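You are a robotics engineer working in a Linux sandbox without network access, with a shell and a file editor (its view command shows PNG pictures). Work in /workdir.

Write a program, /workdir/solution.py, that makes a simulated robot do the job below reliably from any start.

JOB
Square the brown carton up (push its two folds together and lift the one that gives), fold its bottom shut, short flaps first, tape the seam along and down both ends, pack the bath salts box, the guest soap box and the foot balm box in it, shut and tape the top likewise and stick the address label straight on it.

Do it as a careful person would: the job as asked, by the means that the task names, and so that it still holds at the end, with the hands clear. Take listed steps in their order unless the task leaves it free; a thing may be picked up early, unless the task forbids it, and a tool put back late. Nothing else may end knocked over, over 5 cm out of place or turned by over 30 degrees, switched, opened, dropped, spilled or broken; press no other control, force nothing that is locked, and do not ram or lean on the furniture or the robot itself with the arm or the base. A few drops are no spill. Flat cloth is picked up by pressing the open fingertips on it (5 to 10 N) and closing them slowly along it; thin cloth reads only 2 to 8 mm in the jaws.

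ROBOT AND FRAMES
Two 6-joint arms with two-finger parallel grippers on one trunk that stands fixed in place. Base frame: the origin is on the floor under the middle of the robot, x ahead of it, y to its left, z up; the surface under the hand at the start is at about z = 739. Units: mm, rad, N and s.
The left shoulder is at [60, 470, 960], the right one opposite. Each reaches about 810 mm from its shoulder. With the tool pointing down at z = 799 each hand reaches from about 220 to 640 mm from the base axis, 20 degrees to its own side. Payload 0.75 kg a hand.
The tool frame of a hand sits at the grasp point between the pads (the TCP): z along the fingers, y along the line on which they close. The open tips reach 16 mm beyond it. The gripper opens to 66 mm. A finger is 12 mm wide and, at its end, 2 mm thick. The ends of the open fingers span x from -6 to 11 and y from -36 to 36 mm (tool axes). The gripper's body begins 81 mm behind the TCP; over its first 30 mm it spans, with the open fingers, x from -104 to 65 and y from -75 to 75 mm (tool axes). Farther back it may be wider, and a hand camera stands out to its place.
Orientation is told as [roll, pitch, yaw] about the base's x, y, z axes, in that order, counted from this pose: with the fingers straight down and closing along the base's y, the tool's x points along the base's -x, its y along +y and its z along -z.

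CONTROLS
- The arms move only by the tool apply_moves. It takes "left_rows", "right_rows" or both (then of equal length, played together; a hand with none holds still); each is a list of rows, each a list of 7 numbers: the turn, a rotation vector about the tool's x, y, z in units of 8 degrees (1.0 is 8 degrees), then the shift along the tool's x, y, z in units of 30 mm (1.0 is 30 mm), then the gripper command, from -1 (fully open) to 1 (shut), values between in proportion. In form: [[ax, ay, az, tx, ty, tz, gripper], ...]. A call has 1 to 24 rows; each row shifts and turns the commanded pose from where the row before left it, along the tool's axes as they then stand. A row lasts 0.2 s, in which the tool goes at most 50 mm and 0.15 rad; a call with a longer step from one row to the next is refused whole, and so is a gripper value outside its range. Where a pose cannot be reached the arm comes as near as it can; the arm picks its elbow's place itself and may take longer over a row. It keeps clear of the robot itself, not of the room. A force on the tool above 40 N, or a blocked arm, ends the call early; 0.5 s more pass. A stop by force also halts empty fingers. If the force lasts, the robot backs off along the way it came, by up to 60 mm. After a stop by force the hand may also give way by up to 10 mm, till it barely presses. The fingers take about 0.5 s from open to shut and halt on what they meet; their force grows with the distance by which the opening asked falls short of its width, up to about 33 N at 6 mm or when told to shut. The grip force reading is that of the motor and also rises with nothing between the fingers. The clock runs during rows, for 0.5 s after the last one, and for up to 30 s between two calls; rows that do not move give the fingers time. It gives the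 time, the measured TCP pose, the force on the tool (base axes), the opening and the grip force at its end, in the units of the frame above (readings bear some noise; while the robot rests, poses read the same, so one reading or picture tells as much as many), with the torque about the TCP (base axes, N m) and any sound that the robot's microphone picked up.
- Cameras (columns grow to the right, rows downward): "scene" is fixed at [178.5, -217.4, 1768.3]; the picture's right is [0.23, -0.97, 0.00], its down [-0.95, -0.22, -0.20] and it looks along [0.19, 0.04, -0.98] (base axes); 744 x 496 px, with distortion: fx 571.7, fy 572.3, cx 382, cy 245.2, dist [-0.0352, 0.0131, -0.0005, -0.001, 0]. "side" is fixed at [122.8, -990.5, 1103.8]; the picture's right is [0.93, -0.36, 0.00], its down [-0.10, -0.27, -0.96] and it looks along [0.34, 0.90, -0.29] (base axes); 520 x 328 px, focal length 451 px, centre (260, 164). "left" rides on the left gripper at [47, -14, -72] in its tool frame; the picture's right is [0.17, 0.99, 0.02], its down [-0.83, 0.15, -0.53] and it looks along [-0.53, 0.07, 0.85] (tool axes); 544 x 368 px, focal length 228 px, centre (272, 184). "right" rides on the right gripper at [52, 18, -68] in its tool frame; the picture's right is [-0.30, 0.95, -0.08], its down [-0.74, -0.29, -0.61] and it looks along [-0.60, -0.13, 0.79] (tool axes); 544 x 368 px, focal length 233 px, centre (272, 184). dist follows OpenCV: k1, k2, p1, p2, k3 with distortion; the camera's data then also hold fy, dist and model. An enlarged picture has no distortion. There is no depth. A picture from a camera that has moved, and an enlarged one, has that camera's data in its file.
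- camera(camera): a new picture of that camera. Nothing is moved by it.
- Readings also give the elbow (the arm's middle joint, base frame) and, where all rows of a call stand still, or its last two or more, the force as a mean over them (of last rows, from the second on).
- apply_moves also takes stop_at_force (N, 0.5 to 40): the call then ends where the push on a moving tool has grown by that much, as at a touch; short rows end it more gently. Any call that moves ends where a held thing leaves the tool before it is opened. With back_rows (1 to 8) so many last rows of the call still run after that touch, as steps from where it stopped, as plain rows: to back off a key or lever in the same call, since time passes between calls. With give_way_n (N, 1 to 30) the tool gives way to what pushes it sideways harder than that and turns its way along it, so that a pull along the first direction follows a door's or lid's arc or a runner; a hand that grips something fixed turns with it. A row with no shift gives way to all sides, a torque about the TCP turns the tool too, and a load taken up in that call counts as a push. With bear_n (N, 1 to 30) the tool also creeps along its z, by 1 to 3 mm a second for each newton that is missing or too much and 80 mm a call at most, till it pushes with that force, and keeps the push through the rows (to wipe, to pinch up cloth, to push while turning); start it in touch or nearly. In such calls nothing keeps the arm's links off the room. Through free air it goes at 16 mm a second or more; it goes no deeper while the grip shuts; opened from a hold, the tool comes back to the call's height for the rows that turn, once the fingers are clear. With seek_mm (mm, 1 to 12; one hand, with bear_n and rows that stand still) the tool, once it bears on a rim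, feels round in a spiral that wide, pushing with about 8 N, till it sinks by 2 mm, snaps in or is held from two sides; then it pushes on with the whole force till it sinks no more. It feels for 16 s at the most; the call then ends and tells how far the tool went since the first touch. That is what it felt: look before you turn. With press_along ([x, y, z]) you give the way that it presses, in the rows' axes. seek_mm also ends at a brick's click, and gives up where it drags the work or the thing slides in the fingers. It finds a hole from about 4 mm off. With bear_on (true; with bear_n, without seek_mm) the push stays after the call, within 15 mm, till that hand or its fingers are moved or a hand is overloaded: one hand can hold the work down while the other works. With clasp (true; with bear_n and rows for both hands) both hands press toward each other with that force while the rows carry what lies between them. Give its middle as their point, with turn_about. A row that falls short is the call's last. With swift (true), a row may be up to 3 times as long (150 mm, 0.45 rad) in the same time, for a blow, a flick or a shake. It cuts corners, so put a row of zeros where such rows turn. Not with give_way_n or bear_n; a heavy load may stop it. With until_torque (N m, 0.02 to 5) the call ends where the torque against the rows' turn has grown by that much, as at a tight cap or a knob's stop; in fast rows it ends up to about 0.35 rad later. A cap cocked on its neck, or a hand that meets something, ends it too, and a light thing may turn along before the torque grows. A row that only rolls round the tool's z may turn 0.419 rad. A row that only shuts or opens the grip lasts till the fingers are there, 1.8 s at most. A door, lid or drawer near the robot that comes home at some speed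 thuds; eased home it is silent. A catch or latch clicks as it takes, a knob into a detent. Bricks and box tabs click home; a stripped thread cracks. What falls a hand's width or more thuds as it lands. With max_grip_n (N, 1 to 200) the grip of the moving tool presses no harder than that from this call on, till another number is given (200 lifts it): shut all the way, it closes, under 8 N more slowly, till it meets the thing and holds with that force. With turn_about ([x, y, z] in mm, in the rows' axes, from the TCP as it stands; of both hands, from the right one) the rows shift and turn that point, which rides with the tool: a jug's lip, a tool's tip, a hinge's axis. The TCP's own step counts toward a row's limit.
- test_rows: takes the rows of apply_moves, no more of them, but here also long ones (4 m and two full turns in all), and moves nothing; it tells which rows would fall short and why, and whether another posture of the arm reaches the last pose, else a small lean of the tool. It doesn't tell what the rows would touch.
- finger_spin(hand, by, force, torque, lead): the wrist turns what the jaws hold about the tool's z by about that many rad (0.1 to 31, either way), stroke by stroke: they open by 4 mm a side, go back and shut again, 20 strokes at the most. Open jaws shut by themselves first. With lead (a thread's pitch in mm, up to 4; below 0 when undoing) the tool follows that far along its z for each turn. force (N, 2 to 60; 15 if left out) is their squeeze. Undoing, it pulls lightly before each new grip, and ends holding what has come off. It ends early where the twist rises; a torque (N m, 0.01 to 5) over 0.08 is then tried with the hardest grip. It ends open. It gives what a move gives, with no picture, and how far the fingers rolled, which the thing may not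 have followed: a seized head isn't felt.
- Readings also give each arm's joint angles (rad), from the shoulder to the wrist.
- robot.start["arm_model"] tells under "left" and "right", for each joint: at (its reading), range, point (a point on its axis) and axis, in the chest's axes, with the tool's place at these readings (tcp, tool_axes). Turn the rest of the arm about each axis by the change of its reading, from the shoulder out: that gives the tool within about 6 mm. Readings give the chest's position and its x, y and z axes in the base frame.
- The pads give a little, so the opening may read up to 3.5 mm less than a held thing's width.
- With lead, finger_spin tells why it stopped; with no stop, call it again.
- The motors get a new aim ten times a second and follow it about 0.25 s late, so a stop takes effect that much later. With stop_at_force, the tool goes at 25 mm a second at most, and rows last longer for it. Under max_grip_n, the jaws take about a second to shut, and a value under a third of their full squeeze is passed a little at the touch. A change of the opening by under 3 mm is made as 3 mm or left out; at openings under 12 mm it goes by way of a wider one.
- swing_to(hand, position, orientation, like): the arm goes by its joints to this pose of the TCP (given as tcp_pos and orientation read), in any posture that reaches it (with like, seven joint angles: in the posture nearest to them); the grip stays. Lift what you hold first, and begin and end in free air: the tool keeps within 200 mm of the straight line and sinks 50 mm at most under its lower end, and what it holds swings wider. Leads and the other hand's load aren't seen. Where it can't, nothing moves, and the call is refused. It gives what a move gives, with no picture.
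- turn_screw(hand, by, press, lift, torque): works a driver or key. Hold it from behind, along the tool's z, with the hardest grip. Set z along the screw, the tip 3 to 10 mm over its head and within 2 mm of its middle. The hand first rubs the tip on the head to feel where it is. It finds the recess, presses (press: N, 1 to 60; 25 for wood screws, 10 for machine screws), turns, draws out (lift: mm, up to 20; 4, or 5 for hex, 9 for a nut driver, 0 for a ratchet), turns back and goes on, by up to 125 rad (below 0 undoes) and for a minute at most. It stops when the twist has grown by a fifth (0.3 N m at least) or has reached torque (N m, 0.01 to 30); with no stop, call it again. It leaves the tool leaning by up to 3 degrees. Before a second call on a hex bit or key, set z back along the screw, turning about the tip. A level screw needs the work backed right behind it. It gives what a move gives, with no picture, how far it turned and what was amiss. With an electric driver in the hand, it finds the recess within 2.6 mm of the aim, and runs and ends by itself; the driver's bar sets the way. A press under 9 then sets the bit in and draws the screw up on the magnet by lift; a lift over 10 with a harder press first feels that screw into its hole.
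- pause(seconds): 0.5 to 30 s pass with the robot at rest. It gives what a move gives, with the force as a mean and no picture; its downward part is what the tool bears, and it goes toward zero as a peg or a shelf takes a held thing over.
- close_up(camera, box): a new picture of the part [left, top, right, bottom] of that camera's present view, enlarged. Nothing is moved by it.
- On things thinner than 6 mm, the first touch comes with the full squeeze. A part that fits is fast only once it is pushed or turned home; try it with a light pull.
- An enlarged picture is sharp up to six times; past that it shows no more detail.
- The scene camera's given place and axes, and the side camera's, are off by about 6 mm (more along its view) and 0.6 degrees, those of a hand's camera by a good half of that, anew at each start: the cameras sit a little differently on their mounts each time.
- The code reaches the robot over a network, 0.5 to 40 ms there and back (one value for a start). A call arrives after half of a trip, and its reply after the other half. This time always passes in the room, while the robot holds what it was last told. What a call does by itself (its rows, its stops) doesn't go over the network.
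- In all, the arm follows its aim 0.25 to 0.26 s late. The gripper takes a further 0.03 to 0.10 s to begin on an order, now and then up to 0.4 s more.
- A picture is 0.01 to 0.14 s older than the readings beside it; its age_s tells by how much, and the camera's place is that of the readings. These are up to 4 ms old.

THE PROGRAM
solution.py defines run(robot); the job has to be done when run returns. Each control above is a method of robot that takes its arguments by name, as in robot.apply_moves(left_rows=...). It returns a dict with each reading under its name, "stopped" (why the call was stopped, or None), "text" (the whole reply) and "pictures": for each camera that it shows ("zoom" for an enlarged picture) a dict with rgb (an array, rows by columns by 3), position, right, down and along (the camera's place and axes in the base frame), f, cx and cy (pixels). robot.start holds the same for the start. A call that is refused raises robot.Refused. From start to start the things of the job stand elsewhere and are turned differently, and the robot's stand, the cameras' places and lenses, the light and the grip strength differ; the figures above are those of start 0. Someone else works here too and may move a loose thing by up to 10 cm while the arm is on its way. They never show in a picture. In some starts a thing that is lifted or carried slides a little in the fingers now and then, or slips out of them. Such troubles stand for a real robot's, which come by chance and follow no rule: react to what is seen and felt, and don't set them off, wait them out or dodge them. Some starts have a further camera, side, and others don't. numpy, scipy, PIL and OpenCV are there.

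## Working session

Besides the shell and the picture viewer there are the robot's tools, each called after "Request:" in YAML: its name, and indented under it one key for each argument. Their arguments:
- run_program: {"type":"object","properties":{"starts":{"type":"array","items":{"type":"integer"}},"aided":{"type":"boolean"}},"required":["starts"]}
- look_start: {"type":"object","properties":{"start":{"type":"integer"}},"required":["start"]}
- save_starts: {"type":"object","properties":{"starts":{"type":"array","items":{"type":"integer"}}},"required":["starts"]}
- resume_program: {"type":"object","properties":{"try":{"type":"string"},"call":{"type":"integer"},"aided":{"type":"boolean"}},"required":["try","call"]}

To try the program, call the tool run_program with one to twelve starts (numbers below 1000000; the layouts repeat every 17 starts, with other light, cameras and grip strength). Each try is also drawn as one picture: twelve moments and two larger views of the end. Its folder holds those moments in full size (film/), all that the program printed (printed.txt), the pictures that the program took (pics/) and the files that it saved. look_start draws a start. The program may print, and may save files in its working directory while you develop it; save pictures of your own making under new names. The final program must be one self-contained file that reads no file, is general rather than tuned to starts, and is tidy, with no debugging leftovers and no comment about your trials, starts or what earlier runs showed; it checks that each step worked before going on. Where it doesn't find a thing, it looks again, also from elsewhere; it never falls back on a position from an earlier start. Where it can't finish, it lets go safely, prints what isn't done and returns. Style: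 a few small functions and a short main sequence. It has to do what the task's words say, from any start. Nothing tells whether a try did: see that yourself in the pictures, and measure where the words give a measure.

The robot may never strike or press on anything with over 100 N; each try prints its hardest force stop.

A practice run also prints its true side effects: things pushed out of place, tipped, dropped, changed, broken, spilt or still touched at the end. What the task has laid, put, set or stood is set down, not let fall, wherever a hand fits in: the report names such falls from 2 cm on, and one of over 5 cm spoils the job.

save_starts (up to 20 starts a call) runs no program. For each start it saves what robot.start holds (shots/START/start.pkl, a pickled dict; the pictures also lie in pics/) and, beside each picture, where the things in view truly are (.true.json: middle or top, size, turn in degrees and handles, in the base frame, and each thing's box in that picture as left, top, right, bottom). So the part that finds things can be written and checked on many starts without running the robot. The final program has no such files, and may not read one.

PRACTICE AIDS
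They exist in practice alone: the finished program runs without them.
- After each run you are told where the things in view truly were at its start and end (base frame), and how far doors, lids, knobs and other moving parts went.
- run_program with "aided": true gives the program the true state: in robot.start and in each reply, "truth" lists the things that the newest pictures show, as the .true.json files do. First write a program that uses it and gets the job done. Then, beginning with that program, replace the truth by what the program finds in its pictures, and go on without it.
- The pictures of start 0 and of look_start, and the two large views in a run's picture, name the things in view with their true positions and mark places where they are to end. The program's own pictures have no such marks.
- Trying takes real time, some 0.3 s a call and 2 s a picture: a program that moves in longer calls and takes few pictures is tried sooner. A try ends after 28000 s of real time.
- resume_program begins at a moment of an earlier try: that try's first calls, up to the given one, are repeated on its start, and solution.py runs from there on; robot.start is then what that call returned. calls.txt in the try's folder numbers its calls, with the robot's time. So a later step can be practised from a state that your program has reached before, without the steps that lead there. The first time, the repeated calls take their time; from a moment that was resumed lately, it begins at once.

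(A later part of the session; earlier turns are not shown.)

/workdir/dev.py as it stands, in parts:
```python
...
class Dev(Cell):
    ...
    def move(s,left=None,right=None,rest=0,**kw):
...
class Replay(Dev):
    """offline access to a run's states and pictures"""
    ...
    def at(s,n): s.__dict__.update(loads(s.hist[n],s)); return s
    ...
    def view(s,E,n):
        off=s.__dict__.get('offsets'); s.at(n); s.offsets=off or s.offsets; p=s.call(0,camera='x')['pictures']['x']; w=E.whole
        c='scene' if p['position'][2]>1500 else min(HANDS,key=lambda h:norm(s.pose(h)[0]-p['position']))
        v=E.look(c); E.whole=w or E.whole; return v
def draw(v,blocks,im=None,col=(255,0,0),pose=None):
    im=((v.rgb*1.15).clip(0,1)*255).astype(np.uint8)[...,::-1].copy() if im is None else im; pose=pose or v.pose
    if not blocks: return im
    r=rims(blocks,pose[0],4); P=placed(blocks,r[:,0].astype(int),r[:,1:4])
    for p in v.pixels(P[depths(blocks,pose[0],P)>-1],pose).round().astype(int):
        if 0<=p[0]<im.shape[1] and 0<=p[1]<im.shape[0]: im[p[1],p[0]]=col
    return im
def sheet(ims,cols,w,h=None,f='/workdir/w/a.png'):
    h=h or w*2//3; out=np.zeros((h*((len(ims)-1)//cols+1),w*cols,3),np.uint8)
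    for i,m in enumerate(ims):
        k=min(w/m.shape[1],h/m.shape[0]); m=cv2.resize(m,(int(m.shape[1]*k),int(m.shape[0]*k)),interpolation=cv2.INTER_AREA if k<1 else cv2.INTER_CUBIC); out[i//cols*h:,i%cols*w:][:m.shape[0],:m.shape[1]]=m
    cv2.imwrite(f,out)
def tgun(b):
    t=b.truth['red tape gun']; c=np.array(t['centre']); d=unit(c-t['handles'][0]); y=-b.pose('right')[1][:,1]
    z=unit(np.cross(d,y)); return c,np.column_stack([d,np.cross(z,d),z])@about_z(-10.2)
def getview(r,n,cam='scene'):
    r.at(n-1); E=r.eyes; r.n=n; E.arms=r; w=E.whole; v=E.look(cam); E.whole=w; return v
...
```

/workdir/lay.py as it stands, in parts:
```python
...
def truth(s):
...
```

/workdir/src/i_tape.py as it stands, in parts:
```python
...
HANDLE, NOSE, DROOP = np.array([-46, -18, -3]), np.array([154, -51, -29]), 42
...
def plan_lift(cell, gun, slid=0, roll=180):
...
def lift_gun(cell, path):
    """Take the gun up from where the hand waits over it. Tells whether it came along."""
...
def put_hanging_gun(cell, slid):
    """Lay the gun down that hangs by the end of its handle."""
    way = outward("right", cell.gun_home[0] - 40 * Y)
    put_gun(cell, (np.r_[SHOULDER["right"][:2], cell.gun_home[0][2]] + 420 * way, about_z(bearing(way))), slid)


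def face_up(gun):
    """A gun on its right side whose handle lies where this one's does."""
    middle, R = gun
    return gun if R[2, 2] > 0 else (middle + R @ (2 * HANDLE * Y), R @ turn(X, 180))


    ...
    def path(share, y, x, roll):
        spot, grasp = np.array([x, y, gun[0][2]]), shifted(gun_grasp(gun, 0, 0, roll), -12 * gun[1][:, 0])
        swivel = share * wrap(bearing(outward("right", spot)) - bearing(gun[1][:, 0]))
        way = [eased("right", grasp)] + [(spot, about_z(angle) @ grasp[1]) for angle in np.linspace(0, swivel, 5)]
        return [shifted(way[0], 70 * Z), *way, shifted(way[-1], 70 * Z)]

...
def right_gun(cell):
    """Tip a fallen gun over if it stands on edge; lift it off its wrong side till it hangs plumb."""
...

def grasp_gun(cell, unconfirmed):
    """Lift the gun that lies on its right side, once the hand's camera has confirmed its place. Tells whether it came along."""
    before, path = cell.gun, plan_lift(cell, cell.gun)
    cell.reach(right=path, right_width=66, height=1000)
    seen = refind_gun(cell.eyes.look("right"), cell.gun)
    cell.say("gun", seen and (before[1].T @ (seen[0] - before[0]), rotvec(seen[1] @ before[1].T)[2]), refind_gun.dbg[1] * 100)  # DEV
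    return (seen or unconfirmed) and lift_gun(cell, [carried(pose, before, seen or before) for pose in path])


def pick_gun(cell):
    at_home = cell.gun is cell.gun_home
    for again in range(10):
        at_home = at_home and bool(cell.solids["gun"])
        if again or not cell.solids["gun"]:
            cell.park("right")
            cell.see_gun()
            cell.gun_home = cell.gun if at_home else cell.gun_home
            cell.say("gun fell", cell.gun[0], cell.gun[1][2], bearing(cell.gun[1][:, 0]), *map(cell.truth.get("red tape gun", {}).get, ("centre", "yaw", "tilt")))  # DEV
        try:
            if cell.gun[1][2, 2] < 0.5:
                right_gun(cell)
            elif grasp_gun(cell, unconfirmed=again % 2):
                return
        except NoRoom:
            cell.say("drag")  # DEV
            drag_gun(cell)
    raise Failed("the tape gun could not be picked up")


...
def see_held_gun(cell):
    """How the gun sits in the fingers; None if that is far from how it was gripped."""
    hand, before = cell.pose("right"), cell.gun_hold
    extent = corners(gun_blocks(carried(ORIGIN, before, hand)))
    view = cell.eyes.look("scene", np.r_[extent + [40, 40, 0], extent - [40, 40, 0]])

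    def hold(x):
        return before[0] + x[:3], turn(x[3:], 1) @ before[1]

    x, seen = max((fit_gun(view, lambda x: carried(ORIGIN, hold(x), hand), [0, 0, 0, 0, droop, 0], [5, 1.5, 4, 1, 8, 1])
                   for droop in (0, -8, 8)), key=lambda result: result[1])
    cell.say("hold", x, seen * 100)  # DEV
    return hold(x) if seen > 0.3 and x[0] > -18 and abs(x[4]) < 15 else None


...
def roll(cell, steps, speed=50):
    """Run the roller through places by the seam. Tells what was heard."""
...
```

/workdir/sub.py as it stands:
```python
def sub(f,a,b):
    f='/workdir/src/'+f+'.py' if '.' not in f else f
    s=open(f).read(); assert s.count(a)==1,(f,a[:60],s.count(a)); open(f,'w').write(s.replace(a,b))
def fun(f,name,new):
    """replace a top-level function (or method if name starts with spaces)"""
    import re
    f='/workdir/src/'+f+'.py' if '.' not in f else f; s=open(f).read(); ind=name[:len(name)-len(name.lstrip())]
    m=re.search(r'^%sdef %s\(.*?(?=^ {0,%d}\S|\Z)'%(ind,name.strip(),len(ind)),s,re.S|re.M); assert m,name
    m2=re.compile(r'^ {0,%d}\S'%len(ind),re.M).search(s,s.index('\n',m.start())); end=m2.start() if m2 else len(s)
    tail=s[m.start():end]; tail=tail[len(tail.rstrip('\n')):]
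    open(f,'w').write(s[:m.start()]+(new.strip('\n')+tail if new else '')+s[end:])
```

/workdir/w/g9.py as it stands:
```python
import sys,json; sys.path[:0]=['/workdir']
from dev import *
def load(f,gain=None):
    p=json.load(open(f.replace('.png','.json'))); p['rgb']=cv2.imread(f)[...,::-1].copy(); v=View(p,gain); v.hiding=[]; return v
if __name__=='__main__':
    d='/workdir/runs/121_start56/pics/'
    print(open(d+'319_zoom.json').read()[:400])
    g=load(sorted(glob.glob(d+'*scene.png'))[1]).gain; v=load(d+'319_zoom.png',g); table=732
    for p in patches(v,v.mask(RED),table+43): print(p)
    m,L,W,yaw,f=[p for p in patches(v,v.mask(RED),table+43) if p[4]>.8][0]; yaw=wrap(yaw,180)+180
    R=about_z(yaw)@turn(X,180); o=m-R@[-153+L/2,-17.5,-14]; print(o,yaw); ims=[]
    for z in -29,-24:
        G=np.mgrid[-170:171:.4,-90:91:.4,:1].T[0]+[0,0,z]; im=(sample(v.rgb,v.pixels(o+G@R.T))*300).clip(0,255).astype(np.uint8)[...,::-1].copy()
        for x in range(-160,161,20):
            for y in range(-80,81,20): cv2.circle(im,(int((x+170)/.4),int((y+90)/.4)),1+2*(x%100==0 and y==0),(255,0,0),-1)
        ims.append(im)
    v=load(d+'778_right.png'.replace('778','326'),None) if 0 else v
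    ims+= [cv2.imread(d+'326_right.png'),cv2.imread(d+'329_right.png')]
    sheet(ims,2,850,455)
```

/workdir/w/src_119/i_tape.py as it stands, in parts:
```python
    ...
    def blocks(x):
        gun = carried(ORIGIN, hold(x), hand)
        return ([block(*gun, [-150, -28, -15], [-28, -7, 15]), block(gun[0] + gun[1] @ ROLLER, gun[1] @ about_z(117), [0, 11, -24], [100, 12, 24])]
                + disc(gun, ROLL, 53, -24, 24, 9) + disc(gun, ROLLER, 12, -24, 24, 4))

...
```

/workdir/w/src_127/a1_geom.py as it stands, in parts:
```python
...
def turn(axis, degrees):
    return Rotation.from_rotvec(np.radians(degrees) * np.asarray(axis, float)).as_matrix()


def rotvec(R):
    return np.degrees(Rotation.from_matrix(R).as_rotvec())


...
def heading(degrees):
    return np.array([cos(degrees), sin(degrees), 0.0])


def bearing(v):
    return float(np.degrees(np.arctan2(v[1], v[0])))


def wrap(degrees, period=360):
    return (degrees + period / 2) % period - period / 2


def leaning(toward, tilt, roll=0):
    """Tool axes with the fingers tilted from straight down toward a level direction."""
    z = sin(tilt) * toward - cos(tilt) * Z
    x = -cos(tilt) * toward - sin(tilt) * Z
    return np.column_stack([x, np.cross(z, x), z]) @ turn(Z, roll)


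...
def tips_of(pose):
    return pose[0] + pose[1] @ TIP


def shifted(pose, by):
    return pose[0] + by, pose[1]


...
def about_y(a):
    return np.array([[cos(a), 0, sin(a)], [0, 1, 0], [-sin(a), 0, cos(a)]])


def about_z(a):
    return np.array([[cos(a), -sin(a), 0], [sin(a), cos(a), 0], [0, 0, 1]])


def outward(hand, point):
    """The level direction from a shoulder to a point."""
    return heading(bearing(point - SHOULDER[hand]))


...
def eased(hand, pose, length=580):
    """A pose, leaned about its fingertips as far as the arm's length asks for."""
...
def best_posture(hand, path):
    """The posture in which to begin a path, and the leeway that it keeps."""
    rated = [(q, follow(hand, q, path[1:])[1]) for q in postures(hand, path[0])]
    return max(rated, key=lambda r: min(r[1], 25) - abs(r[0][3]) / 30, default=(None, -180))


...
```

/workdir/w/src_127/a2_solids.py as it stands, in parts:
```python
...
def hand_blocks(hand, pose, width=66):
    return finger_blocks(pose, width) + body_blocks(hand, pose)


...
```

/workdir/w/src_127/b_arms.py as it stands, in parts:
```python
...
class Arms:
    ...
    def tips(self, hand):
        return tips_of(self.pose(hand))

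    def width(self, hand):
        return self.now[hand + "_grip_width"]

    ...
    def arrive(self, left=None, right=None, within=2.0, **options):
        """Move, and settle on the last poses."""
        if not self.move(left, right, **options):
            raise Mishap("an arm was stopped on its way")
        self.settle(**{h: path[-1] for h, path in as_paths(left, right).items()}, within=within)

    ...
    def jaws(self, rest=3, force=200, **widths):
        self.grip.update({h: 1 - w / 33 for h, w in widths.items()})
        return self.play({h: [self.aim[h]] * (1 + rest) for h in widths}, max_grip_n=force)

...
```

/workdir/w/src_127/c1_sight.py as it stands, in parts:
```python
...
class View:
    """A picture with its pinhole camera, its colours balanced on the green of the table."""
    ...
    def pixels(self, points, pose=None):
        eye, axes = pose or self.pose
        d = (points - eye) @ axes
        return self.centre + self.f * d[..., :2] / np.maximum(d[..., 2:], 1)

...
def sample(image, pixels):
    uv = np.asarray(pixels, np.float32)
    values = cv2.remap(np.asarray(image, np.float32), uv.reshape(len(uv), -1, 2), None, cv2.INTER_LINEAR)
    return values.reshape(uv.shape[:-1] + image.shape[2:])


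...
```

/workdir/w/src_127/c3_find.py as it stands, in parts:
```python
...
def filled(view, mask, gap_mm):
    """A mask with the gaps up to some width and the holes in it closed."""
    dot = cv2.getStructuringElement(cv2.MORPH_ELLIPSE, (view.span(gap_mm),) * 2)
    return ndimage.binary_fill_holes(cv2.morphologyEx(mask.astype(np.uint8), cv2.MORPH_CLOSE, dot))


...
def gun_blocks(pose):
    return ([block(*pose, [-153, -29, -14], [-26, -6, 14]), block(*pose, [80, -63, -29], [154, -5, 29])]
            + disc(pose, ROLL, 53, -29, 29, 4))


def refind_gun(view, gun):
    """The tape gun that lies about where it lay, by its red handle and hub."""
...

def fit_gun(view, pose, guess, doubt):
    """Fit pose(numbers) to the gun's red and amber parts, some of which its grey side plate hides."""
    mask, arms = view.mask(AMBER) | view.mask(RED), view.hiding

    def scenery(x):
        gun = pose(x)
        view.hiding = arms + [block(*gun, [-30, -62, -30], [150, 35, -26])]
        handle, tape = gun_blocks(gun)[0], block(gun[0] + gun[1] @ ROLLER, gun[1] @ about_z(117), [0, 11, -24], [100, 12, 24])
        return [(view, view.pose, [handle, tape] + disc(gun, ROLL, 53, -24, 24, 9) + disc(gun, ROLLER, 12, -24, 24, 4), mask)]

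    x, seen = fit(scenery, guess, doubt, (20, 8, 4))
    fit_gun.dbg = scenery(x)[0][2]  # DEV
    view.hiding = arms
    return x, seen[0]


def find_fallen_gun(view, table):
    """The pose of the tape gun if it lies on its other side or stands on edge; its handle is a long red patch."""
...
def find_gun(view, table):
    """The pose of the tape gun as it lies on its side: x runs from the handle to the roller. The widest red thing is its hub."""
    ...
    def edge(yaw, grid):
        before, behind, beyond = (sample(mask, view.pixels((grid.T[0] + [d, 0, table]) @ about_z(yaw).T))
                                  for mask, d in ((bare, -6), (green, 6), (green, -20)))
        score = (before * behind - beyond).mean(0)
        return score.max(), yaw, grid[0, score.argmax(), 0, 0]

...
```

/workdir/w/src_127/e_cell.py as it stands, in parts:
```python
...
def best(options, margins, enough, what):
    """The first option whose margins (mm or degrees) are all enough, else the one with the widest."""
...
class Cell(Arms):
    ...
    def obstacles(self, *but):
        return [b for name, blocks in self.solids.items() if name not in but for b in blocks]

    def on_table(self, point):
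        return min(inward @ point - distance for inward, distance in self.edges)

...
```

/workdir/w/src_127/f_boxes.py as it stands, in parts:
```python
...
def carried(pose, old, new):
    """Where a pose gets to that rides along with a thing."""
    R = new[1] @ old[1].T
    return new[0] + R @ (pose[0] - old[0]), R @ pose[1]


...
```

View /workdir/w/a.png

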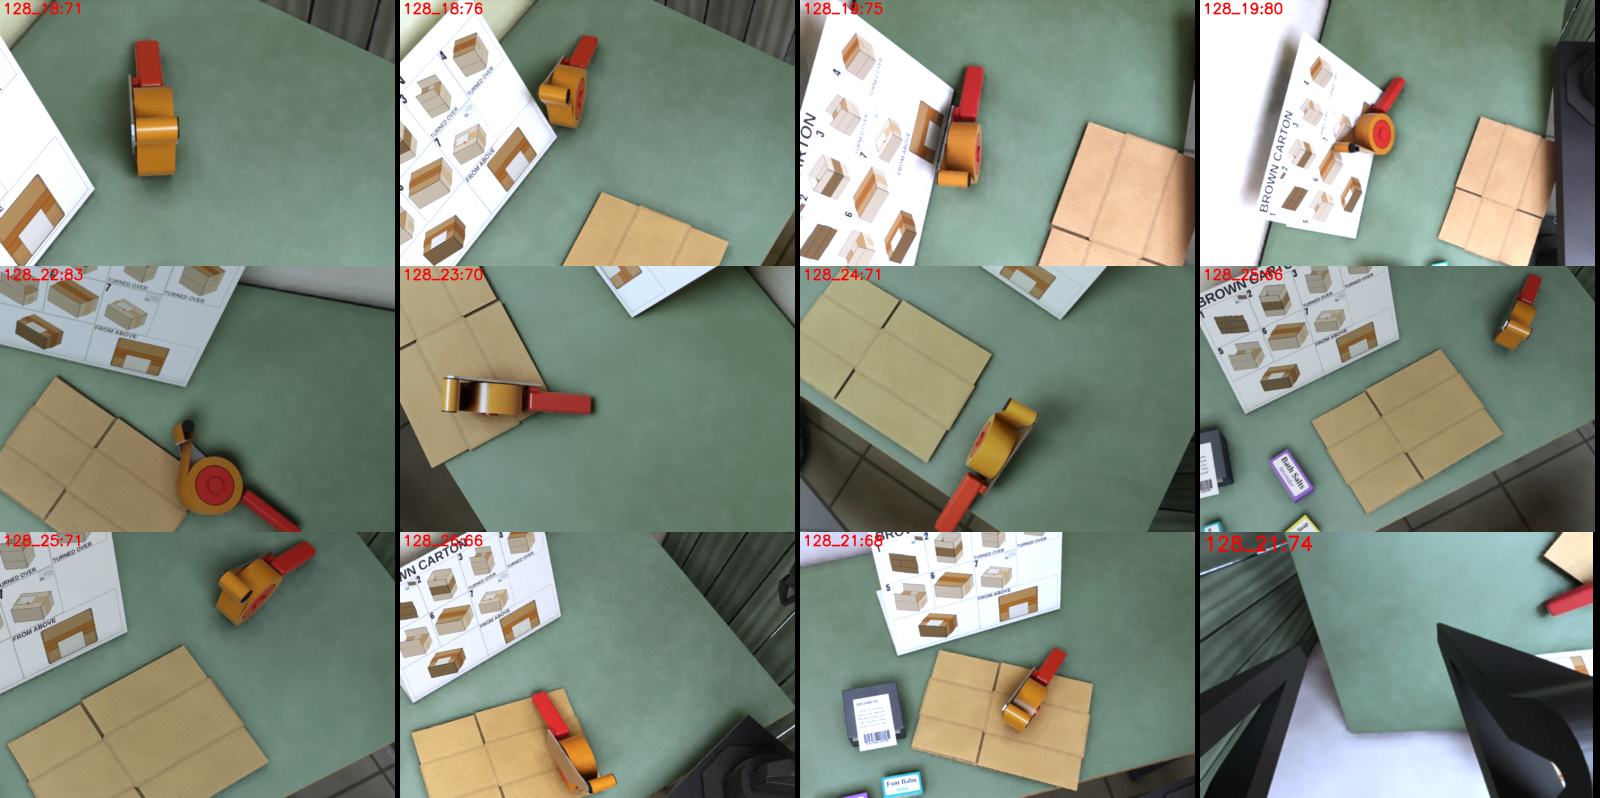

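```bash
cd /workdir && export OMP_NUM_THREADS=1 && cat > w/t37.py <<'E'
import sys; sys.path[:0]=['/workdir']
from dev import *
import dev
ims=[]
for a in sys.argv[1:]:
    d,n=a.split(':'); r=Replay(d.replace('_','_start')); v=getview(r,int(n))
    find_fallen_gun.dbg=[]; t=time.time(); g=find_gun(v,r.table); t=time.time()-t
    T=r.at(int(n)).truth.get('red tape gun',{})
    print(a,'%.1fs'%t,g and (g[0].round(),g[1][2].round(1),round(bearing(g[1][:,0]))),'T',T.get('n')==int(n) and (T['centre'],T['yaw'],T.get('tilt')),[(h,e,round(float(s),2)) for h,e,x,s,_ in find_fallen_gun.dbg])
    ims.append(draw(v,gun_blocks(g) if g else []))
sheet(ims,4,400)
E
python3 w/t37.py 128_18:71 128_18:75 128_18:76 128_19:75 128_19:80 128_23:70 128_23:71 128_24:71 128_24:75 128_25:66 128_25:70 128_25:71 128_26:66 128_21:68 127_91:286
```

```text
128_18:71 0.8s (array([ 708., -522.,  784.]), array([ 0.3, -0.9,  0. ]), 129) T False [(29, 0, 0.12), (29, 180, 0.19), (48, 0, 0.81), (48, 180, 0.14), (46, 0, 0.55), (46, 180, 0.19)]
128_18:75 0.0s None T False []
128_18:76 0.1s None T False []
128_19:75 0.7s (array([ 596., -378.,  781.]), array([ 0.3, -0.9,  0. ]), 86) T False [(29, 0, 0.14), (29, 180, 0.13), (48, 0, 0.61), (48, 180, 0.25), (46, 0, 0.32), (46, 180, 0.16)]
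128_19:80 1.6s None T False [(29, 0, 0.28), (29, 180, 0.27), (48, 0, 0.2), (48, 180, 0.19), (46, 0, 0.18), (46, 180, 0.18), (29, 0, 0.15), (29, 180, 0.22), (48, 0, 0.06), (48, 180, 0.05), (46, 0, 0.06), (46, 180, 0.07)]
128_23:70 0.7s None T False [(29, 0, 0.2), (29, 180, 0.18), (48, 0, 0.29), (48, 180, 0.05), (46, 0, 0.21), (46, 180, 0.06)]
128_23:71 0.7s None T False [(29, 0, 0.21), (29, 180, 0.16), (48, 0, 0.29), (48, 180, 0.05), (46, 0, 0.2), (46, 180, 0.06)]
128_24:71 0.7s (array([ 264., -562.,  780.]), array([ 0.3, -0.9,  0. ]), -170) T ([435.0, -526.0, 774.0], 17.0, 90) [(29, 0, 0.15), (29, 180, 0.4), (48, 0, 0.47), (48, 180, 0.65), (46, 0, 0.37), (46, 180, 0.49)]
128_24:75 0.7s (array([ 265., -564.,  780.]), array([ 0.3, -0.9,  0. ]), -169) T ([435.0, -526.0, 774.0], 17.0, 90) [(29, 0, 0.12), (29, 180, 0.36), (48, 0, 0.45), (48, 180, 0.64), (46, 0, 0.37), (46, 180, 0.54)]
128_25:66 0.7s (array([ 700., -489.,  788.]), array([ 0.3, -0.9,  0. ]), 137) T False [(29, 0, 0.13), (29, 180, 0.26), (48, 0, 0.84), (48, 180, 0.42), (46, 0, 0.34), (46, 180, 0.42)]
128_25:70 0.1s None T False []
128_25:71 0.0s None T False []
128_26:66 0.6s None T False [(29, 0, 0.1), (29, 180, 0.06), (48, 0, 0.41), (48, 180, 0.19), (46, 0, 0.12), (46, 180, 0.1)]
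128_21:68 0.7s None T False [(29, 0, 0.13), (29, 180, 0.15), (48, 0, 0.15), (48, 180, 0.1), (46, 0, 0.14), (46, 180, 0.1)]
127_91:286 0.7s (array([ 693., -600.,  777.]), array([ 0.,  0., -1.]), -162) T False [(29, 0, 0.7), (29, 180, 0.73), (48, 0, 0.34), (48, 180, 0.17), (46, 0, 0.53), (46, 180, 0.2)]
```

```bash
cd /workdir && export OMP_NUM_THREADS=1 && python3 - <<'E'
from sub import *
fun('c3_find','find_fallen_gun','''def widest_patch(view, mask, height):
    """The middle and the radius of the widest patch of a mask on a level plane."""
    ground = np.mgrid[150:950:2, -950:500:2, :1].T[0] + height * Z
    radius = 2 * ndimage.distance_transform_edt(ndimage.binary_fill_holes(sample(mask, view.pixels(ground)) > 0.5))
    return ground.reshape(-1, 3)[radius.argmax()], radius.max()


def gun_around(view, hub, attitude):
    """The gun with the middle of its roll at a place, turned till its handle lies on red."""
    mask, handle = view.mask(RED), np.mgrid[-150:-30:10, -33:-1:3, :1].T[0]
    return max(((hub - about_z(yaw) @ attitude @ ROLL, about_z(yaw) @ attitude) for yaw in range(0, 360, 2)),
               key=lambda gun: sample(mask, view.pixels(gun[0] + handle @ gun[1].T)).mean())


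def find_fallen_gun(view, table):
    """The pose of the tape gun if it lies on its other side or stands on edge. The widest glowing patch is its roll."""
    glowing, rated = filled(view, view.mask(RED) | view.mask(AMBER) & (view.vivid > 0.68), 20), [(0.25, None)]
    for attitude, height in (turn(X, 180), 29), (about_y(-20) @ turn(X, -90), 48), (about_y(-7) @ turn(X, 90), 46):
        def pose(x):
            return np.r_[x[:2], table + height], about_z(x[2]) @ attitude

        hub, radius = widest_patch(view, glowing, table + height + attitude[2] @ ROLL)
        if radius > 18:
            middle, R = gun_around(view, hub, attitude)
            x, seen = fit_gun(view, pose, [*middle[:2], bearing(R[:, 0])], [15, 15, 8])
            find_fallen_gun.dbg = getattr(find_fallen_gun, "dbg", []) + [(height, round(radius), x, seen, fit_gun.dbg)]  # DEV
            rated.append((seen, pose(x)))
    return max(rated, key=lambda r: r[0])[1]
''')
fun('c3_find','find_gun','''def find_gun(view, table):
    """The pose of the tape gun as it lies on its side: x runs from the handle to the roller. The widest red thing is its hub."""
    hub, radius = widest_patch(view, view.mask(RED), table + 53)
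    return (radius > 27 and refind_gun(view, gun_around(view, hub - 24 * Z, np.eye(3)))) or find_fallen_gun(view, table)
''')
E
python3 w/t37.py 128_18:71 128_18:75 128_18:76 128_19:75 128_19:80 128_23:70 128_23:71 128_24:71 128_24:75 128_25:66 128_25:70 128_25:71 128_26:66 128_21:68 127_91:286 128_22:83
```

```text
128_18:71 0.5s (array([ 706., -524.,  784.]), array([ 0.3, -0.9,  0. ]), 127) T False [(29, 28, 0.24), (48, 28, 0.84), (46, 28, 0.57)]
128_18:75 0.5s (array([ 748., -498.,  784.]), array([ 0.3, -0.9,  0. ]), 111) T False [(29, 42, 0.16), (48, 40, 0.82), (46, 40, 0.25)]
128_18:76 0.5s (array([ 748., -498.,  784.]), array([ 0.3, -0.9,  0. ]), 111) T False [(29, 42, 0.2), (48, 40, 0.81), (46, 40, 0.29)]
128_19:75 0.6s (array([ 596., -378.,  781.]), array([ 0.3, -0.9,  0. ]), 86) T False [(29, 34, 0.1), (48, 33, 0.63), (46, 32, 0.33)]
128_19:80 0.5s None T False [(29, 45, 0.16), (48, 44, 0.16), (46, 44, 0.23)]
128_23:70 0.5s (array([ 503., -360.,  795.]), array([0.1, 1. , 0. ]), 139) T False [(29, 25, 0.12), (48, 25, 0.24), (46, 24, 0.3)]
128_23:71 0.5s (array([ 503., -360.,  795.]), array([0.1, 1. , 0. ]), 138) T False [(29, 24, 0.14), (48, 24, 0.23), (46, 24, 0.29)]
128_24:71 0.5s (array([ 433., -525.,  780.]), array([ 0.3, -0.9,  0. ]), 14) T ([435.0, -526.0, 774.0], 17.0, 90) [(29, 33, 0.12), (48, 32, 0.47), (46, 32, 0.38)]
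128_24:75 0.5s (array([ 433., -525.,  780.]), array([ 0.3, -0.9,  0. ]), 15) T ([435.0, -526.0, 774.0], 17.0, 90) [(29, 33, 0.13), (48, 32, 0.45), (46, 32, 0.37)]
128_25:66 0.5s (array([ 713., -502.,  788.]), array([ 0.3, -0.9,  0. ]), 139) T False [(29, 27, 0.26), (48, 26, 0.39), (46, 25, 0.31)]
128_25:70 0.5s (array([ 744., -450.,  788.]), array([ 0.3, -0.9,  0. ]), 116) T False [(29, 40, 0.17), (48, 40, 0.79), (46, 40, 0.24)]
128_25:71 0.5s (array([ 744., -450.,  788.]), array([ 0.3, -0.9,  0. ]), 116) T False [(29, 40, 0.18), (48, 40, 0.8), (46, 39, 0.24)]
128_26:66 0.5s None T False [(29, 26, 0.06), (48, 26, 0.11), (46, 26, 0.1)]
128_21:68 0.5s None T False [(29, 30, 0.16), (48, 30, 0.16), (46, 30, 0.15)]
127_91:286 0.6s (array([ 693., -600.,  777.]), array([ 0.,  0., -1.]), -162) T False [(29, 36, 0.77), (48, 36, 0.27), (46, 36, 0.1)]
128_22:83 0.1s (array([ 504., -499.,  760.]), array([0., 0., 1.]), 56) T ([512.0, -494.0, 766.0], 59.0, 5) []
```

View /workdir/w/a.png

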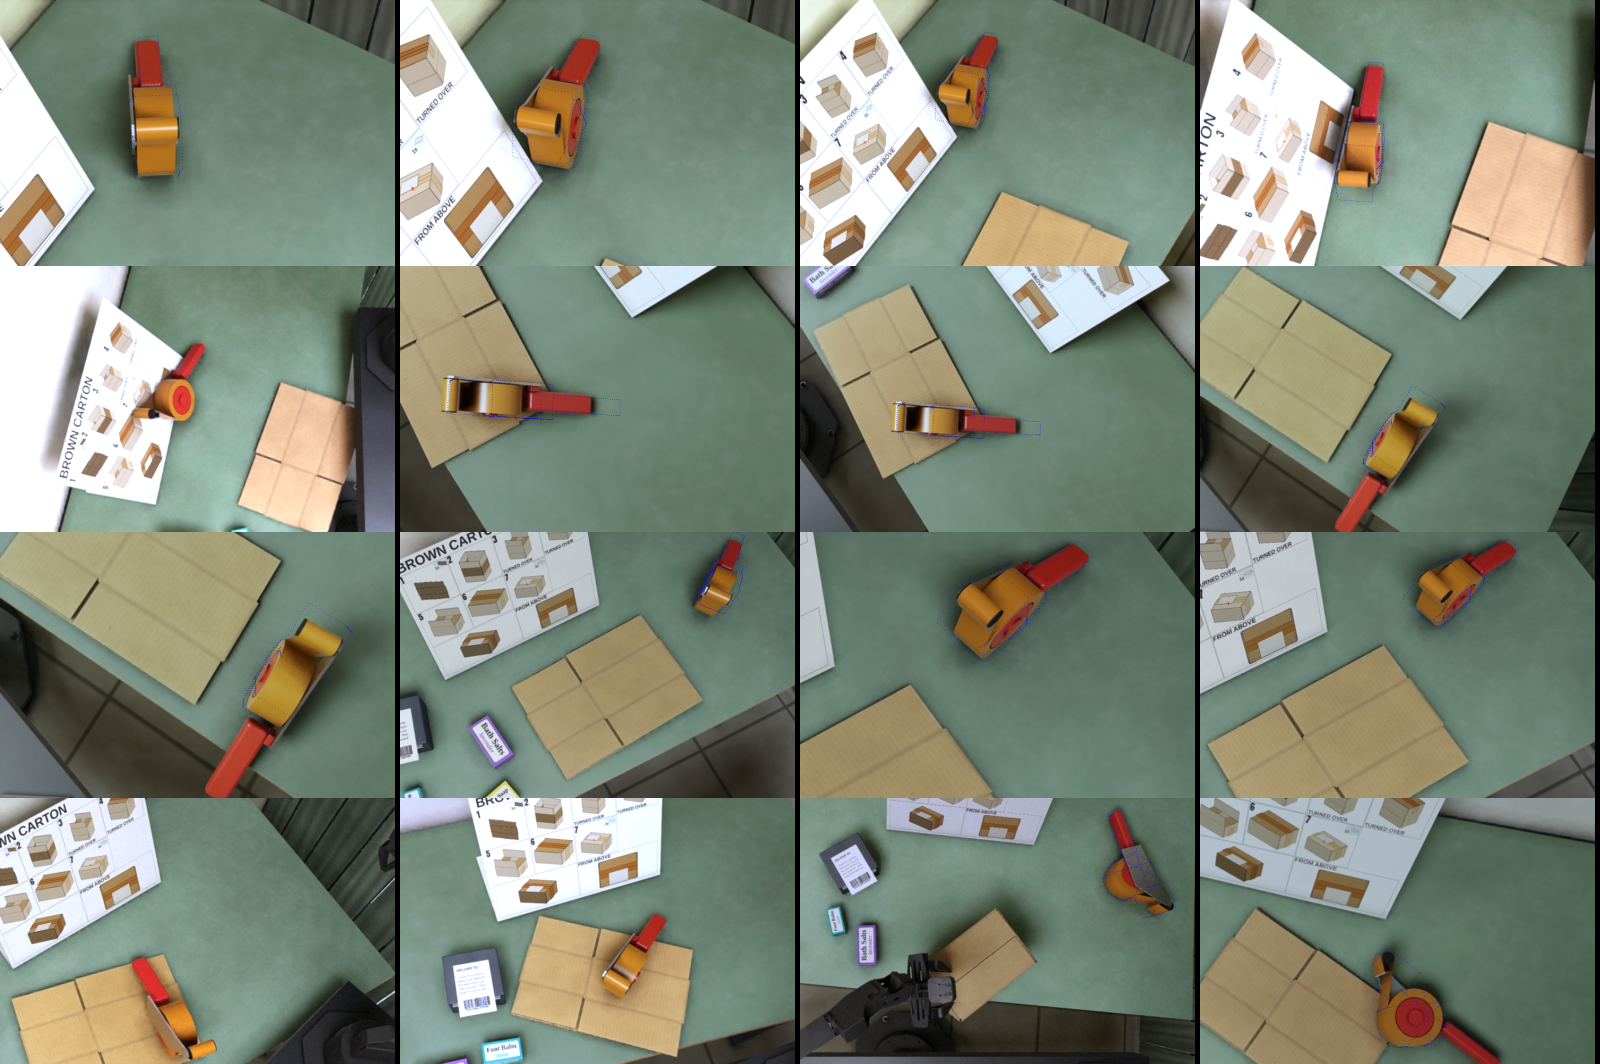

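```bash
cd /workdir && export OMP_NUM_THREADS=1 && python3 - <<'E'
from sub import *
sub('c3_find','''    return ground.reshape(-1, 3)[radius.argmax()], radius.max()''','''    return ground.reshape(-1, 3)[ndimage.gaussian_filter(radius ** 2, 10).argmax()], radius.max()''')
sub('c3_find','''def fit_gun(view, pose, guess, doubt):''','''def fit_gun(view, mask, pose, guess, doubt):''')
sub('c3_find','''    mask, arms = view.mask(AMBER) | view.mask(RED), view.hiding''','''    arms = view.hiding''')
sub('c3_find','fit_gun(view, pose, [*middle','fit_gun(view, glowing, pose, [*middle')
sub('i_tape','''fit_gun(view, lambda x: carried(ORIGIN, hold(x), hand), [0, 0, 0, 0, droop, 0], [5, 1.5, 4, 1, 8, 1])
                   for droop in (0, -8, 8)), key''','''fit_gun(view, view.mask(AMBER) | view.mask(RED), lambda x: carried(ORIGIN, hold(x), hand),
                           [0, 0, 0, 0, droop, 0], [5, 1.5, 4, 1, 8, 1]) for droop in (0, -8, 8)), key''')
E
python3 w/t37.py 128_18:71 128_18:75 128_18:76 128_19:75 128_19:80 128_23:70 128_23:71 128_24:71 128_24:75 128_25:66 128_25:70 128_25:71 128_26:66 128_21:68 127_91:286 128_22:83 | sed 's/array//g'
cat > w/t38.py <<'E'
import sys,json; sys.path[:0]=['/workdir','/workdir/w']
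from g9 import *
W=pickle.load(open('/workdir/w/wholes.pkl','rb'))
for k in range(17):
    o=[]
    for s in sorted(W):
        if s%17==k:
            p,pose,t=W[s]; v=View(p); v.pose=pose; v.hiding=[]; g=find_gun(v,t)
            o.append('%d:(%d,%d,%d,%d)'%(s,*g[0][:2],bearing(g[1][:,0]),g[1][2,2]) if g else '%d:-'%s)
    print(k,*o)
E
python3 w/t38.py
```

```text
128_18:71 0.6s (([ 706., -523.,  784.]), ([ 0.3, -0.9,  0. ]), 127) T False [(29, 28, 0.28), (48, 28, 0.88), (46, 28, 0.61)]
128_18:75 0.6s (([ 750., -501.,  784.]), ([ 0.3, -0.9,  0. ]), 111) T False [(29, 42, 0.23), (48, 40, 0.6), (46, 40, 0.22)]
128_18:76 0.6s (([ 748., -498.,  784.]), ([ 0.3, -0.9,  0. ]), 111) T False [(29, 42, 0.15), (48, 40, 0.65), (46, 40, 0.24)]
128_19:75 0.6s (([ 596., -379.,  781.]), ([ 0.3, -0.9,  0. ]), 86) T False [(29, 34, 0.19), (48, 33, 0.55), (46, 32, 0.27)]
128_19:80 0.7s (([ 650., -396.,  781.]), ([ 0.3, -0.9,  0. ]), 68) T False [(29, 45, 0.16), (48, 44, 0.38), (46, 44, 0.21)]
128_23:70 0.6s (([ 494., -351.,  797.]), ([ 0.3, -0.9,  0. ]), 140) T False [(29, 25, 0.1), (48, 25, 0.53), (46, 24, 0.46)]
128_23:71 0.6s (([ 493., -350.,  797.]), ([ 0.3, -0.9,  0. ]), 140) T False [(29, 24, 0.1), (48, 24, 0.52), (46, 24, 0.47)]
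128_24:71 0.6s (([ 417., -529.,  780.]), ([ 0.3, -0.9,  0. ]), 14) T ([435.0, -526.0, 774.0], 17.0, 90) [(29, 33, 0.13), (48, 32, 0.53), (46, 32, 0.38)]
128_24:75 0.6s (([ 418., -529.,  780.]), ([ 0.3, -0.9,  0. ]), 14) T ([435.0, -526.0, 774.0], 17.0, 90) [(29, 33, 0.13), (48, 32, 0.54), (46, 32, 0.38)]
128_25:66 0.6s (([ 710., -499.,  788.]), ([ 0.3, -0.9,  0. ]), 138) T False [(29, 27, 0.12), (48, 26, 0.46), (46, 25, 0.28)]
128_25:70 0.6s (([ 745., -451.,  788.]), ([ 0.3, -0.9,  0. ]), 116) T False [(29, 40, 0.21), (48, 40, 0.57), (46, 40, 0.22)]
128_25:71 0.6s (([ 744., -450.,  788.]), ([ 0.3, -0.9,  0. ]), 116) T False [(29, 40, 0.2), (48, 40, 0.64), (46, 39, 0.23)]
128_26:66 0.6s (([ 396., -285.,  792.]), ([ 0.3, -0.9,  0. ]), 159) T False [(29, 26, 0.14), (48, 26, 0.74), (46, 26, 0.2)]
128_21:68 0.6s (([ 459., -301.,  789.]), ([ 0.3, -0.9,  0. ]), 125) T False [(29, 30, 0.26), (48, 30, 0.72), (46, 30, 0.51)]
127_91:286 0.6s (([ 693., -600.,  777.]), ([ 0.,  0., -1.]), -162) T False [(29, 36, 0.7), (48, 36, 0.25), (46, 36, 0.09)]
128_22:83 0.1s (([ 504., -499.,  760.]), ([0., 0., 1.]), 56) T ([512.0, -494.0, 766.0], 59.0, 5) []
0 17:(453,-564,2,1) 34:(458,-563,3,1) 51:(448,-554,3,1) 68:(456,-564,2,1) 85:(454,-566,2,1)
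1 18:(475,-504,18,1) 35:(474,-500,19,1) 52:(467,-494,18,1) 69:(477,-504,19,1) 86:(475,-503,19,1)
2 19:(359,-535,28,1) 36:(360,-536,28,1) 53:(375,-550,29,1) 70:(358,-532,28,1) 87:(360,-535,28,1)
3 20:(572,-537,-19,1) 37:(567,-536,-20,1) 54:(586,-537,-19,1) 71:(567,-536,-19,1) 88:(570,-536,-19,1)
4 21:(440,-537,-44,1) 38:(439,-535,-44,1) 55:(431,-542,-43,1) 72:(435,-540,-43,1) 89:(440,-535,-44,1)
5 22:(481,-554,-47,1) 39:(480,-556,-47,1) 56:(491,-567,-47,1) 73:(486,-550,-48,1) 90:(483,-556,-46,1)
6 23:(528,-474,-4,1) 40:(528,-475,-4,1) 57:(526,-491,-4,1) 74:(524,-480,-4,1) 91:(527,-474,-4,1)
7 24:(569,-515,34,1) 41:(570,-515,34,1) 58:(574,-506,34,1) 75:(552,-505,33,1) 92:(572,-517,34,1)
8 25:(733,-373,-12,1) 42:(727,-373,-12,1) 59:(728,-376,-12,1) 76:(752,-366,-12,1) 93:(729,-373,-12,1)
9 26:(409,-440,-48,1) 43:(412,-440,-48,1) 60:(412,-445,-46,1) 77:(393,-455,-48,1)
10 27:(427,-635,-37,1) 44:(424,-634,-37,1) 61:(441,-645,-37,1) 78:(421,-630,-36,1)
11 28:(351,-625,3,1) 45:(349,-625,3,1) 62:(344,-633,3,1) 79:(365,-631,4,1)
12 29:(573,-409,78,1) 46:(570,-409,77,1) 63:(571,-410,77,1) 80:(568,-412,77,1)
13 30:(510,-484,-38,1) 47:(509,-484,-38,1) 64:(512,-486,-38,1) 81:(520,-478,-37,1)
14 31:(516,-667,-15,1) 48:(511,-668,-14,1) 65:(513,-667,-14,1) 82:(526,-648,-15,1)
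15 32:(386,-590,32,1) 49:(384,-592,32,1) 66:(384,-592,32,1) 83:(399,-601,32,1)
16 33:(484,-525,-37,1) 50:(487,-527,-37,1) 67:(487,-527,-37,1) 84:(484,-526,-37,1)
```

```bash
cd /workdir && export OMP_NUM_THREADS=1 && cat src/a2_solids.py | sed -n 1,49p; python3 - <<'E'
from dev import *
r=Replay('128_start22')
for n in range(68,80):
    r.at(n); print(n,r.tips('right'),r.pose('right')[1][:,2],r.pose('right')[1][:,1],r.now['right_force'],r.width('right'),r.table)
print(r.solids['leaflet'][0])
E
sed -n 68,80p runs/128_start22/calls.txt | cut -c1-150
```

```text
# ---------------------------------------------------------------- solids, as lists of blocks

def block(origin, R, low, high):
    low, high = np.asarray(low, float), np.asarray(high, float)
    return origin + R @ (low + high) / 2, R, np.abs(high - low) / 2


def finger_blocks(pose, width):
    slices = (4, 16, 8, 5), (-14, 4, 14, 11), (-34, -14, 21, 18), (-75, -34, 29, 22)
    return [block(*pose, [-x, s * width / 2, low], [x, s * (width / 2 + y), high])
            for low, high, x, y in slices for s in (1, -1)]


def body_blocks(hand, pose):
    """The gripper's body with its cameras, the wrist and the forearm."""
    parts = (([-30, -75, -100], [30, 75, -77]), ([-112, -26, -138], [15, 26, -95]),
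             ([15, -28, -90], [68, 28, -64]), ([-36, -36, -225], [36, 36, -125]))
    blocks = [block(*pose, *part) for part in parts]
    for q in postures(hand, pose)[:1]:
        blocks.append(block(pose[0] - 200 * pose[1][:, 2], about_z(q[0]) @ about_y(q[1] + q[2]),
                            [-30, -30, -300], [30, 30, 20]))
    return blocks


def gaps(some, others):
    """How far each block is at least from each of the others; below 0 they overlap."""
    ca, Ra, ha = (np.array(v)[:, None] for v in zip(*some))
    cb, Rb, hb = (np.array(v)[None] for v in zip(*others))
    A, B = np.broadcast_arrays(Ra.swapaxes(-1, -2), Rb.swapaxes(-1, -2))
    across = np.cross(A[:, :, :, None], B[:, :, None]).reshape(*A.shape[:2], 9, 3) + 1e-9
    axes = np.concatenate([A, B, across / np.linalg.norm(across, axis=-1, keepdims=True)], axis=2)
    spans = sum((np.abs(axes @ R) * h[:, :, None]).sum(-1) for R, h in ((Ra, ha), (Rb, hb)))
    return (np.abs((axes * (ca - cb)[:, :, None]).sum(-1)) - spans).max(-1)


def hand_blocks(hand, pose, width=66):
    return finger_blocks(pose, width) + body_blocks(hand, pose)


def gap(some, others):
    return float(gaps(some, others).min()) if some and others else np.inf


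def corners(blocks):
    return np.array([c + R @ (h * s) for c, R, h in blocks for s in itertools.product((1, -1), repeat=3)])


TRUNK = [block(np.zeros(3), np.eye(3), [-200, -600, 600], [175, 600, 830])]
68 [ 735.9 -478.2  809.4] [ 0.5 -0.  -0.9] [0.7 0.6 0.4] [-13.0, -0.1, 0.8] 66.1 730.8774891867073
69 [ 736.4 -477.7  746.4] [ 0.5 -0.  -0.9] [0.7 0.6 0.4] [-15.5, 0.4, 10.8] 66.1 730.8774891867073
70 [ 738.4 -478.2  746.2] [ 0.5 -0.  -0.9] [0.7 0.6 0.4] [-5.1, 1.1, 17.9] 66.1 730.8774891867073
71 [ 738.2 -478.3  746.3] [ 0.5 -0.  -0.9] [0.7 0.6 0.4] [-17.3, 1.6, 18.1] 66.1 730.8774891867073
72 [ 738.2 -478.2  746.1] [ 0.5 -0.  -0.9] [0.7 0.6 0.4] [-17.8, 0.9, 20.3] 65.9 730.8774891867073
73 [ 738.3 -478.2  746. ] [ 0.5 -0.  -0.9] [0.7 0.6 0.4] [-14.7, 1.7, 24.0] 65.9 730.8774891867073
74 [ 735.9 -484.6  740.5] [ 0.5 -0.  -0.9] [0.7 0.6 0.4] [6.7, -0.1, 0.5] 33.8 730.8774891867073
75 [ 492.7 -550.1  748. ] [ 0. -0. -1.] [0.8 0.6 0. ] [7.3, -2.5, -7.0] 22.0 730.8774891867073
76 [ 492.  -549.9  748.2] [ 0. -0. -1.] [0.8 0.6 0. ] [4.6, -0.9, -6.9] 21.8 730.8774891867073
77 [ 492.4 -551.   748.9] [ 0. -0. -1.] [ 0.9 -0.5  0. ] [1.1, -1.8, -2.2] 21.8 730.8774891867073
78 [ 493.9 -551.   749.5] [ 0. -0. -1.] [ 0.8 -0.5  0. ] [7.2, -0.5, -3.9] 65.9 730.8774891867073
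79 [ 493.8 -551.   818.5] [ 0. -0. -1.] [ 0.8 -0.5  0. ] [0.1, 0.3, -4.0] 65.9 730.8774891867073
(array([ 842.2, -219.3,  775. ]), array([[ 1. ,  0.1,  0. ],
       [-0.1,  1. ,  0. ],
       [ 0. ,  0. ,  1. ]]), array([ 96.5, 215. ,  44.2]))
68 136.3 s apply_moves
69 137.8 s apply_moves
70 138.5 s apply_moves
71 139.2 s apply_moves
72 139.9 s apply_moves
73 140.7 s apply_moves
74 143.1 s apply_moves
75 146.9 s apply_moves
76 148.2 s apply_moves
77 151.9 s apply_moves
78 154.0 s apply_moves
79 155.2 s apply_moves
80 160.5 s apply_moves
```

```bash
cd /workdir && export OMP_NUM_THREADS=1 && python3 - <<'E'
from sub import *
import re
s=open('/workdir/src/i_tape.py').read()
a=s.index('def face_up'); b=s.index('def grasp_gun')
s=s[:a]+'''def turn_gun_over(cell):
    """Lift the gun off its wrong side by the end of its handle till it hangs plumb, and lay it on the other."""
    middle, R = cell.gun
    path = plan_lift(cell, (middle + R @ (2 * HANDLE * Y), R @ turn(X, 180)), 85, roll=0)
    cell.reach(right=path, right_width=66, height=1000)
    if lift_gun(cell, path):
        put_hanging_gun(cell, 85)


def drag_gun(cell):
    """Draw a fallen gun to a free place by its handle, swing its nose away from the robot and tip it over if it stands on edge."""
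    (middle, R), others = cell.gun, cell.obstacles("gun") + (cell.carton.blocks() if cell.carton else [])

    def path(share, y, x, back, roll):
        handle, upright = middle + R @ (HANDLE - back * X), leaning(heading(bearing(R[:, 0])), 0, roll)
        grasp, spot = eased("right", (handle, upright)), np.array([x, y, handle[2] + 3])
        grasp = shifted(grasp, max(0, cell.table + 6 + 36 * abs(grasp[1][2, 1]) - tips_of(grasp)[2]) * Z)
        swivel = share * wrap(bearing(outward("right", spot)) - bearing(R[:, 0]))
        tipped = spot + 5 * Z, about_z(swivel) @ turn(np.cross(R[:, 2], Z), 48 * (share == 1)) @ upright
        return ([shifted(grasp, 90 * Z), grasp] + [(spot, about_z(angle) @ upright) for angle in np.linspace(0, swivel, 5)]
                + [tipped, shifted(tipped, -70 * tipped[1][:, 2])])

    def margins(way):
        yield cell.on_table(way[2][0]) - 120
        yield gap(hand_blocks("right", way[1]), gun_blocks(cell.gun)[1:])
        yield from cell.margins("right", way, others)
        yield from (gap(gun_blocks(carried(shifted(cell.gun, way[2][0] - way[1][0]), way[2], pose)), others) for pose in way[2:-1])

    options = itertools.product((1, 0.5, 0), (-550, -620, -490), (490, 540, 440), (15, 40), (0, 180))
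    way = best(itertools.starmap(path, options), margins, 8, "turn the tape gun")
    cell.reach(right=way, right_width=66, height=1000)
    cell.arrive(right=way[1], within=4, speed=80)
    for force, poses in (12, way[2]), (200, way[3:-1]):
        cell.jaws(right=0, force=force, rest=5)
        cell.move(right=poses, speed=80)
    cell.jaws(right=66)
    cell.move(right=way[-1])


'''+s[b:]
open('/workdir/src/i_tape.py','w').write(s)
sub('i_tape','''        try:
            if cell.gun[1][2, 2] < 0.5:
                right_gun(cell)
            elif grasp_gun(cell, unconfirmed=again % 2):
                return
        except NoRoom:
''','''        try:
            if cell.gun[1][2, 2] < -0.5:
                turn_gun_over(cell)
            elif cell.gun[1][2, 2] < 0.5:
                drag_gun(cell)
            elif grasp_gun(cell, unconfirmed=again % 2):
                return
        except NoRoom:
''')
E
python3 - <<'E'
from dev import *
class Stop(Exception): pass
for d,n in ('127_start91',286),('128_start18',71),('128_start19',75),('128_start21',68),('128_start22',67),('128_start23',70),('128_start24',71),('128_start25',66),('128_start25',70),('128_start26',66):
    r=Replay(d); v=getview(r,n); r.at(n); r.gun=find_gun(v,r.table); r.say=print
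    def reach(right=None,**k):
        print(d,right[1][0].round(),right[1][1][:,2],right[-2][0].round(),right[-2][1][:,2],round(rotvec(right[-3][1]@right[2][1].T)[2]),round(best_posture('right',right)[1]))
        raise Stop
    r.reach=reach
    try: drag_gun(r)
    except Stop: pass
    except NoRoom: print(d,'no room')
E
```

```text
127_start91 no room
128_start18 no room
128_start19 no room
128_start21 [ 512. -370.  777.] [ 0.  0. -1.] [ 440. -550.  785.] [ 0.2  0.7 -0.7] -137 30
128_start22 [ 745. -503.  765.] [ 0.6 -0.  -0.8] [ 490. -550.  765.] [ 0.  0. -1.] -136 7
128_start23 [ 562. -405.  784.] [ 0.  0. -1.] [ 490. -550.  792.] [ 0.1  0.7 -0.7] -150 25
128_start24 [ 334. -553.  767.] [ 0.  0. -1.] [ 540. -550.  775.] [ 0.1  0.7 -0.7] -24 17
128_start25 no room
128_start25 [ 775. -527.  779.] [ 0.7 -0.1 -0.7] [ 540. -550.  784.] [ 0.1  0.7 -0.7] -126 5
128_start26 [ 478. -314.  779.] [ 0.  0. -1.] [ 440. -550.  787.] [ 0.2  0.7 -0.7] -170 5
```

```bash
cd /workdir && export OMP_NUM_THREADS=1 && cat > w/t39.py <<'E'
import sys; sys.path[:0]=['/workdir']
from dev import *
import dev
class Stop(Exception): pass
b0=dev.best
def spy(options,margins,enough,what):
    options=list(options); M=[list(margins(o)) for o in options]; i=max(range(len(M)),key=lambda i:min(min(M[i]),enough))
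    print('   ',i,np.round(M[i]).astype(int)); return b0(options,margins,enough,what)
dev.best=spy
for d,n in ('127_start91',286),('128_start18',71),('128_start19',75),('128_start21',68),('128_start22',67),('128_start23',70),('128_start24',71),('128_start25',66),('128_start25',70),('128_start26',66):
    r=Replay(d); v=getview(r,n); r.at(n); r.gun=find_gun(v,r.table); r.say=print
    def reach(right=None,**k):
        print(d,right[1][0].round(),right[1][1][:,2],right[-2][0].round(),right[-2][1][:,2],round(rotvec(right[-3][1]@right[2][1].T)[2]),round(best_posture('right',right)[1]))
        raise Stop
    r.reach=reach
    try: drag_gun(r)
    except Stop: pass
    except NoRoom: print(d,'no room')
E
python3 w/t39.py
```

```text
    0 [ 86 -20  12 129  39 104 104 104 104 104 109 175 116 189 160 147 190 190]
127_start91 no room
    2 [102 -21  10  94  51 108 108 108 108 108  44  91 159 203  83  43 154 133]
128_start18 no room
    8 [169   6  26  11 -16 105 109  76  81  70  53 100 154  82  23  14  64  49]
128_start19 no room
    10 [ 93  23  35  90  74 108 108 108 108 102  44  91 107 194  75  18  74  66]
128_start21 [ 512. -370.  777.] [ 0.  0. -1.] [ 440. -550.  785.] [ 0.2  0.7 -0.7] -137 30
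    2 [116   4  12  23  13  98  98  98  98  98 103 144 172 183  63  33  97  97]
128_start22 [ 745. -503.  765.] [ 0.6 -0.  -0.8] [ 490. -550.  765.] [ 0.  0. -1.] -136 7
    2 [ 77  23  30 123 105 108 108 108 108 108  44  91 119 236 144  95 205 187]
128_start23 [ 562. -405.  784.] [ 0.  0. -1.] [ 490. -550.  792.] [ 0.1  0.7 -0.7] -150 25
    6 [ 55  23  22  91  86 108 108 108 108 108  44  91  25  45  70  93 116  93]
128_start24 [ 334. -553.  767.] [ 0.  0. -1.] [ 540. -550.  775.] [ 0.1  0.7 -0.7] -24 17
    4 [  3 -25  12 150  60 116 116 116 116 116  53 100 199 233 198 217 266 269]
128_start25 no room
    6 [  3   1  10 130  40 108 108 108 108 108  44  91 246 165 170 236 290 293]
128_start25 [ 775. -527.  779.] [ 0.7 -0.1 -0.7] [ 540. -550.  784.] [ 0.1  0.7 -0.7] -126 5
    10 [147  23  10 126 105 108 108 108  93  82  44  91  39 136 143  20  25  29]
128_start26 [ 478. -314.  779.] [ 0.  0. -1.] [ 440. -550.  787.] [ 0.2  0.7 -0.7] -170 5
```

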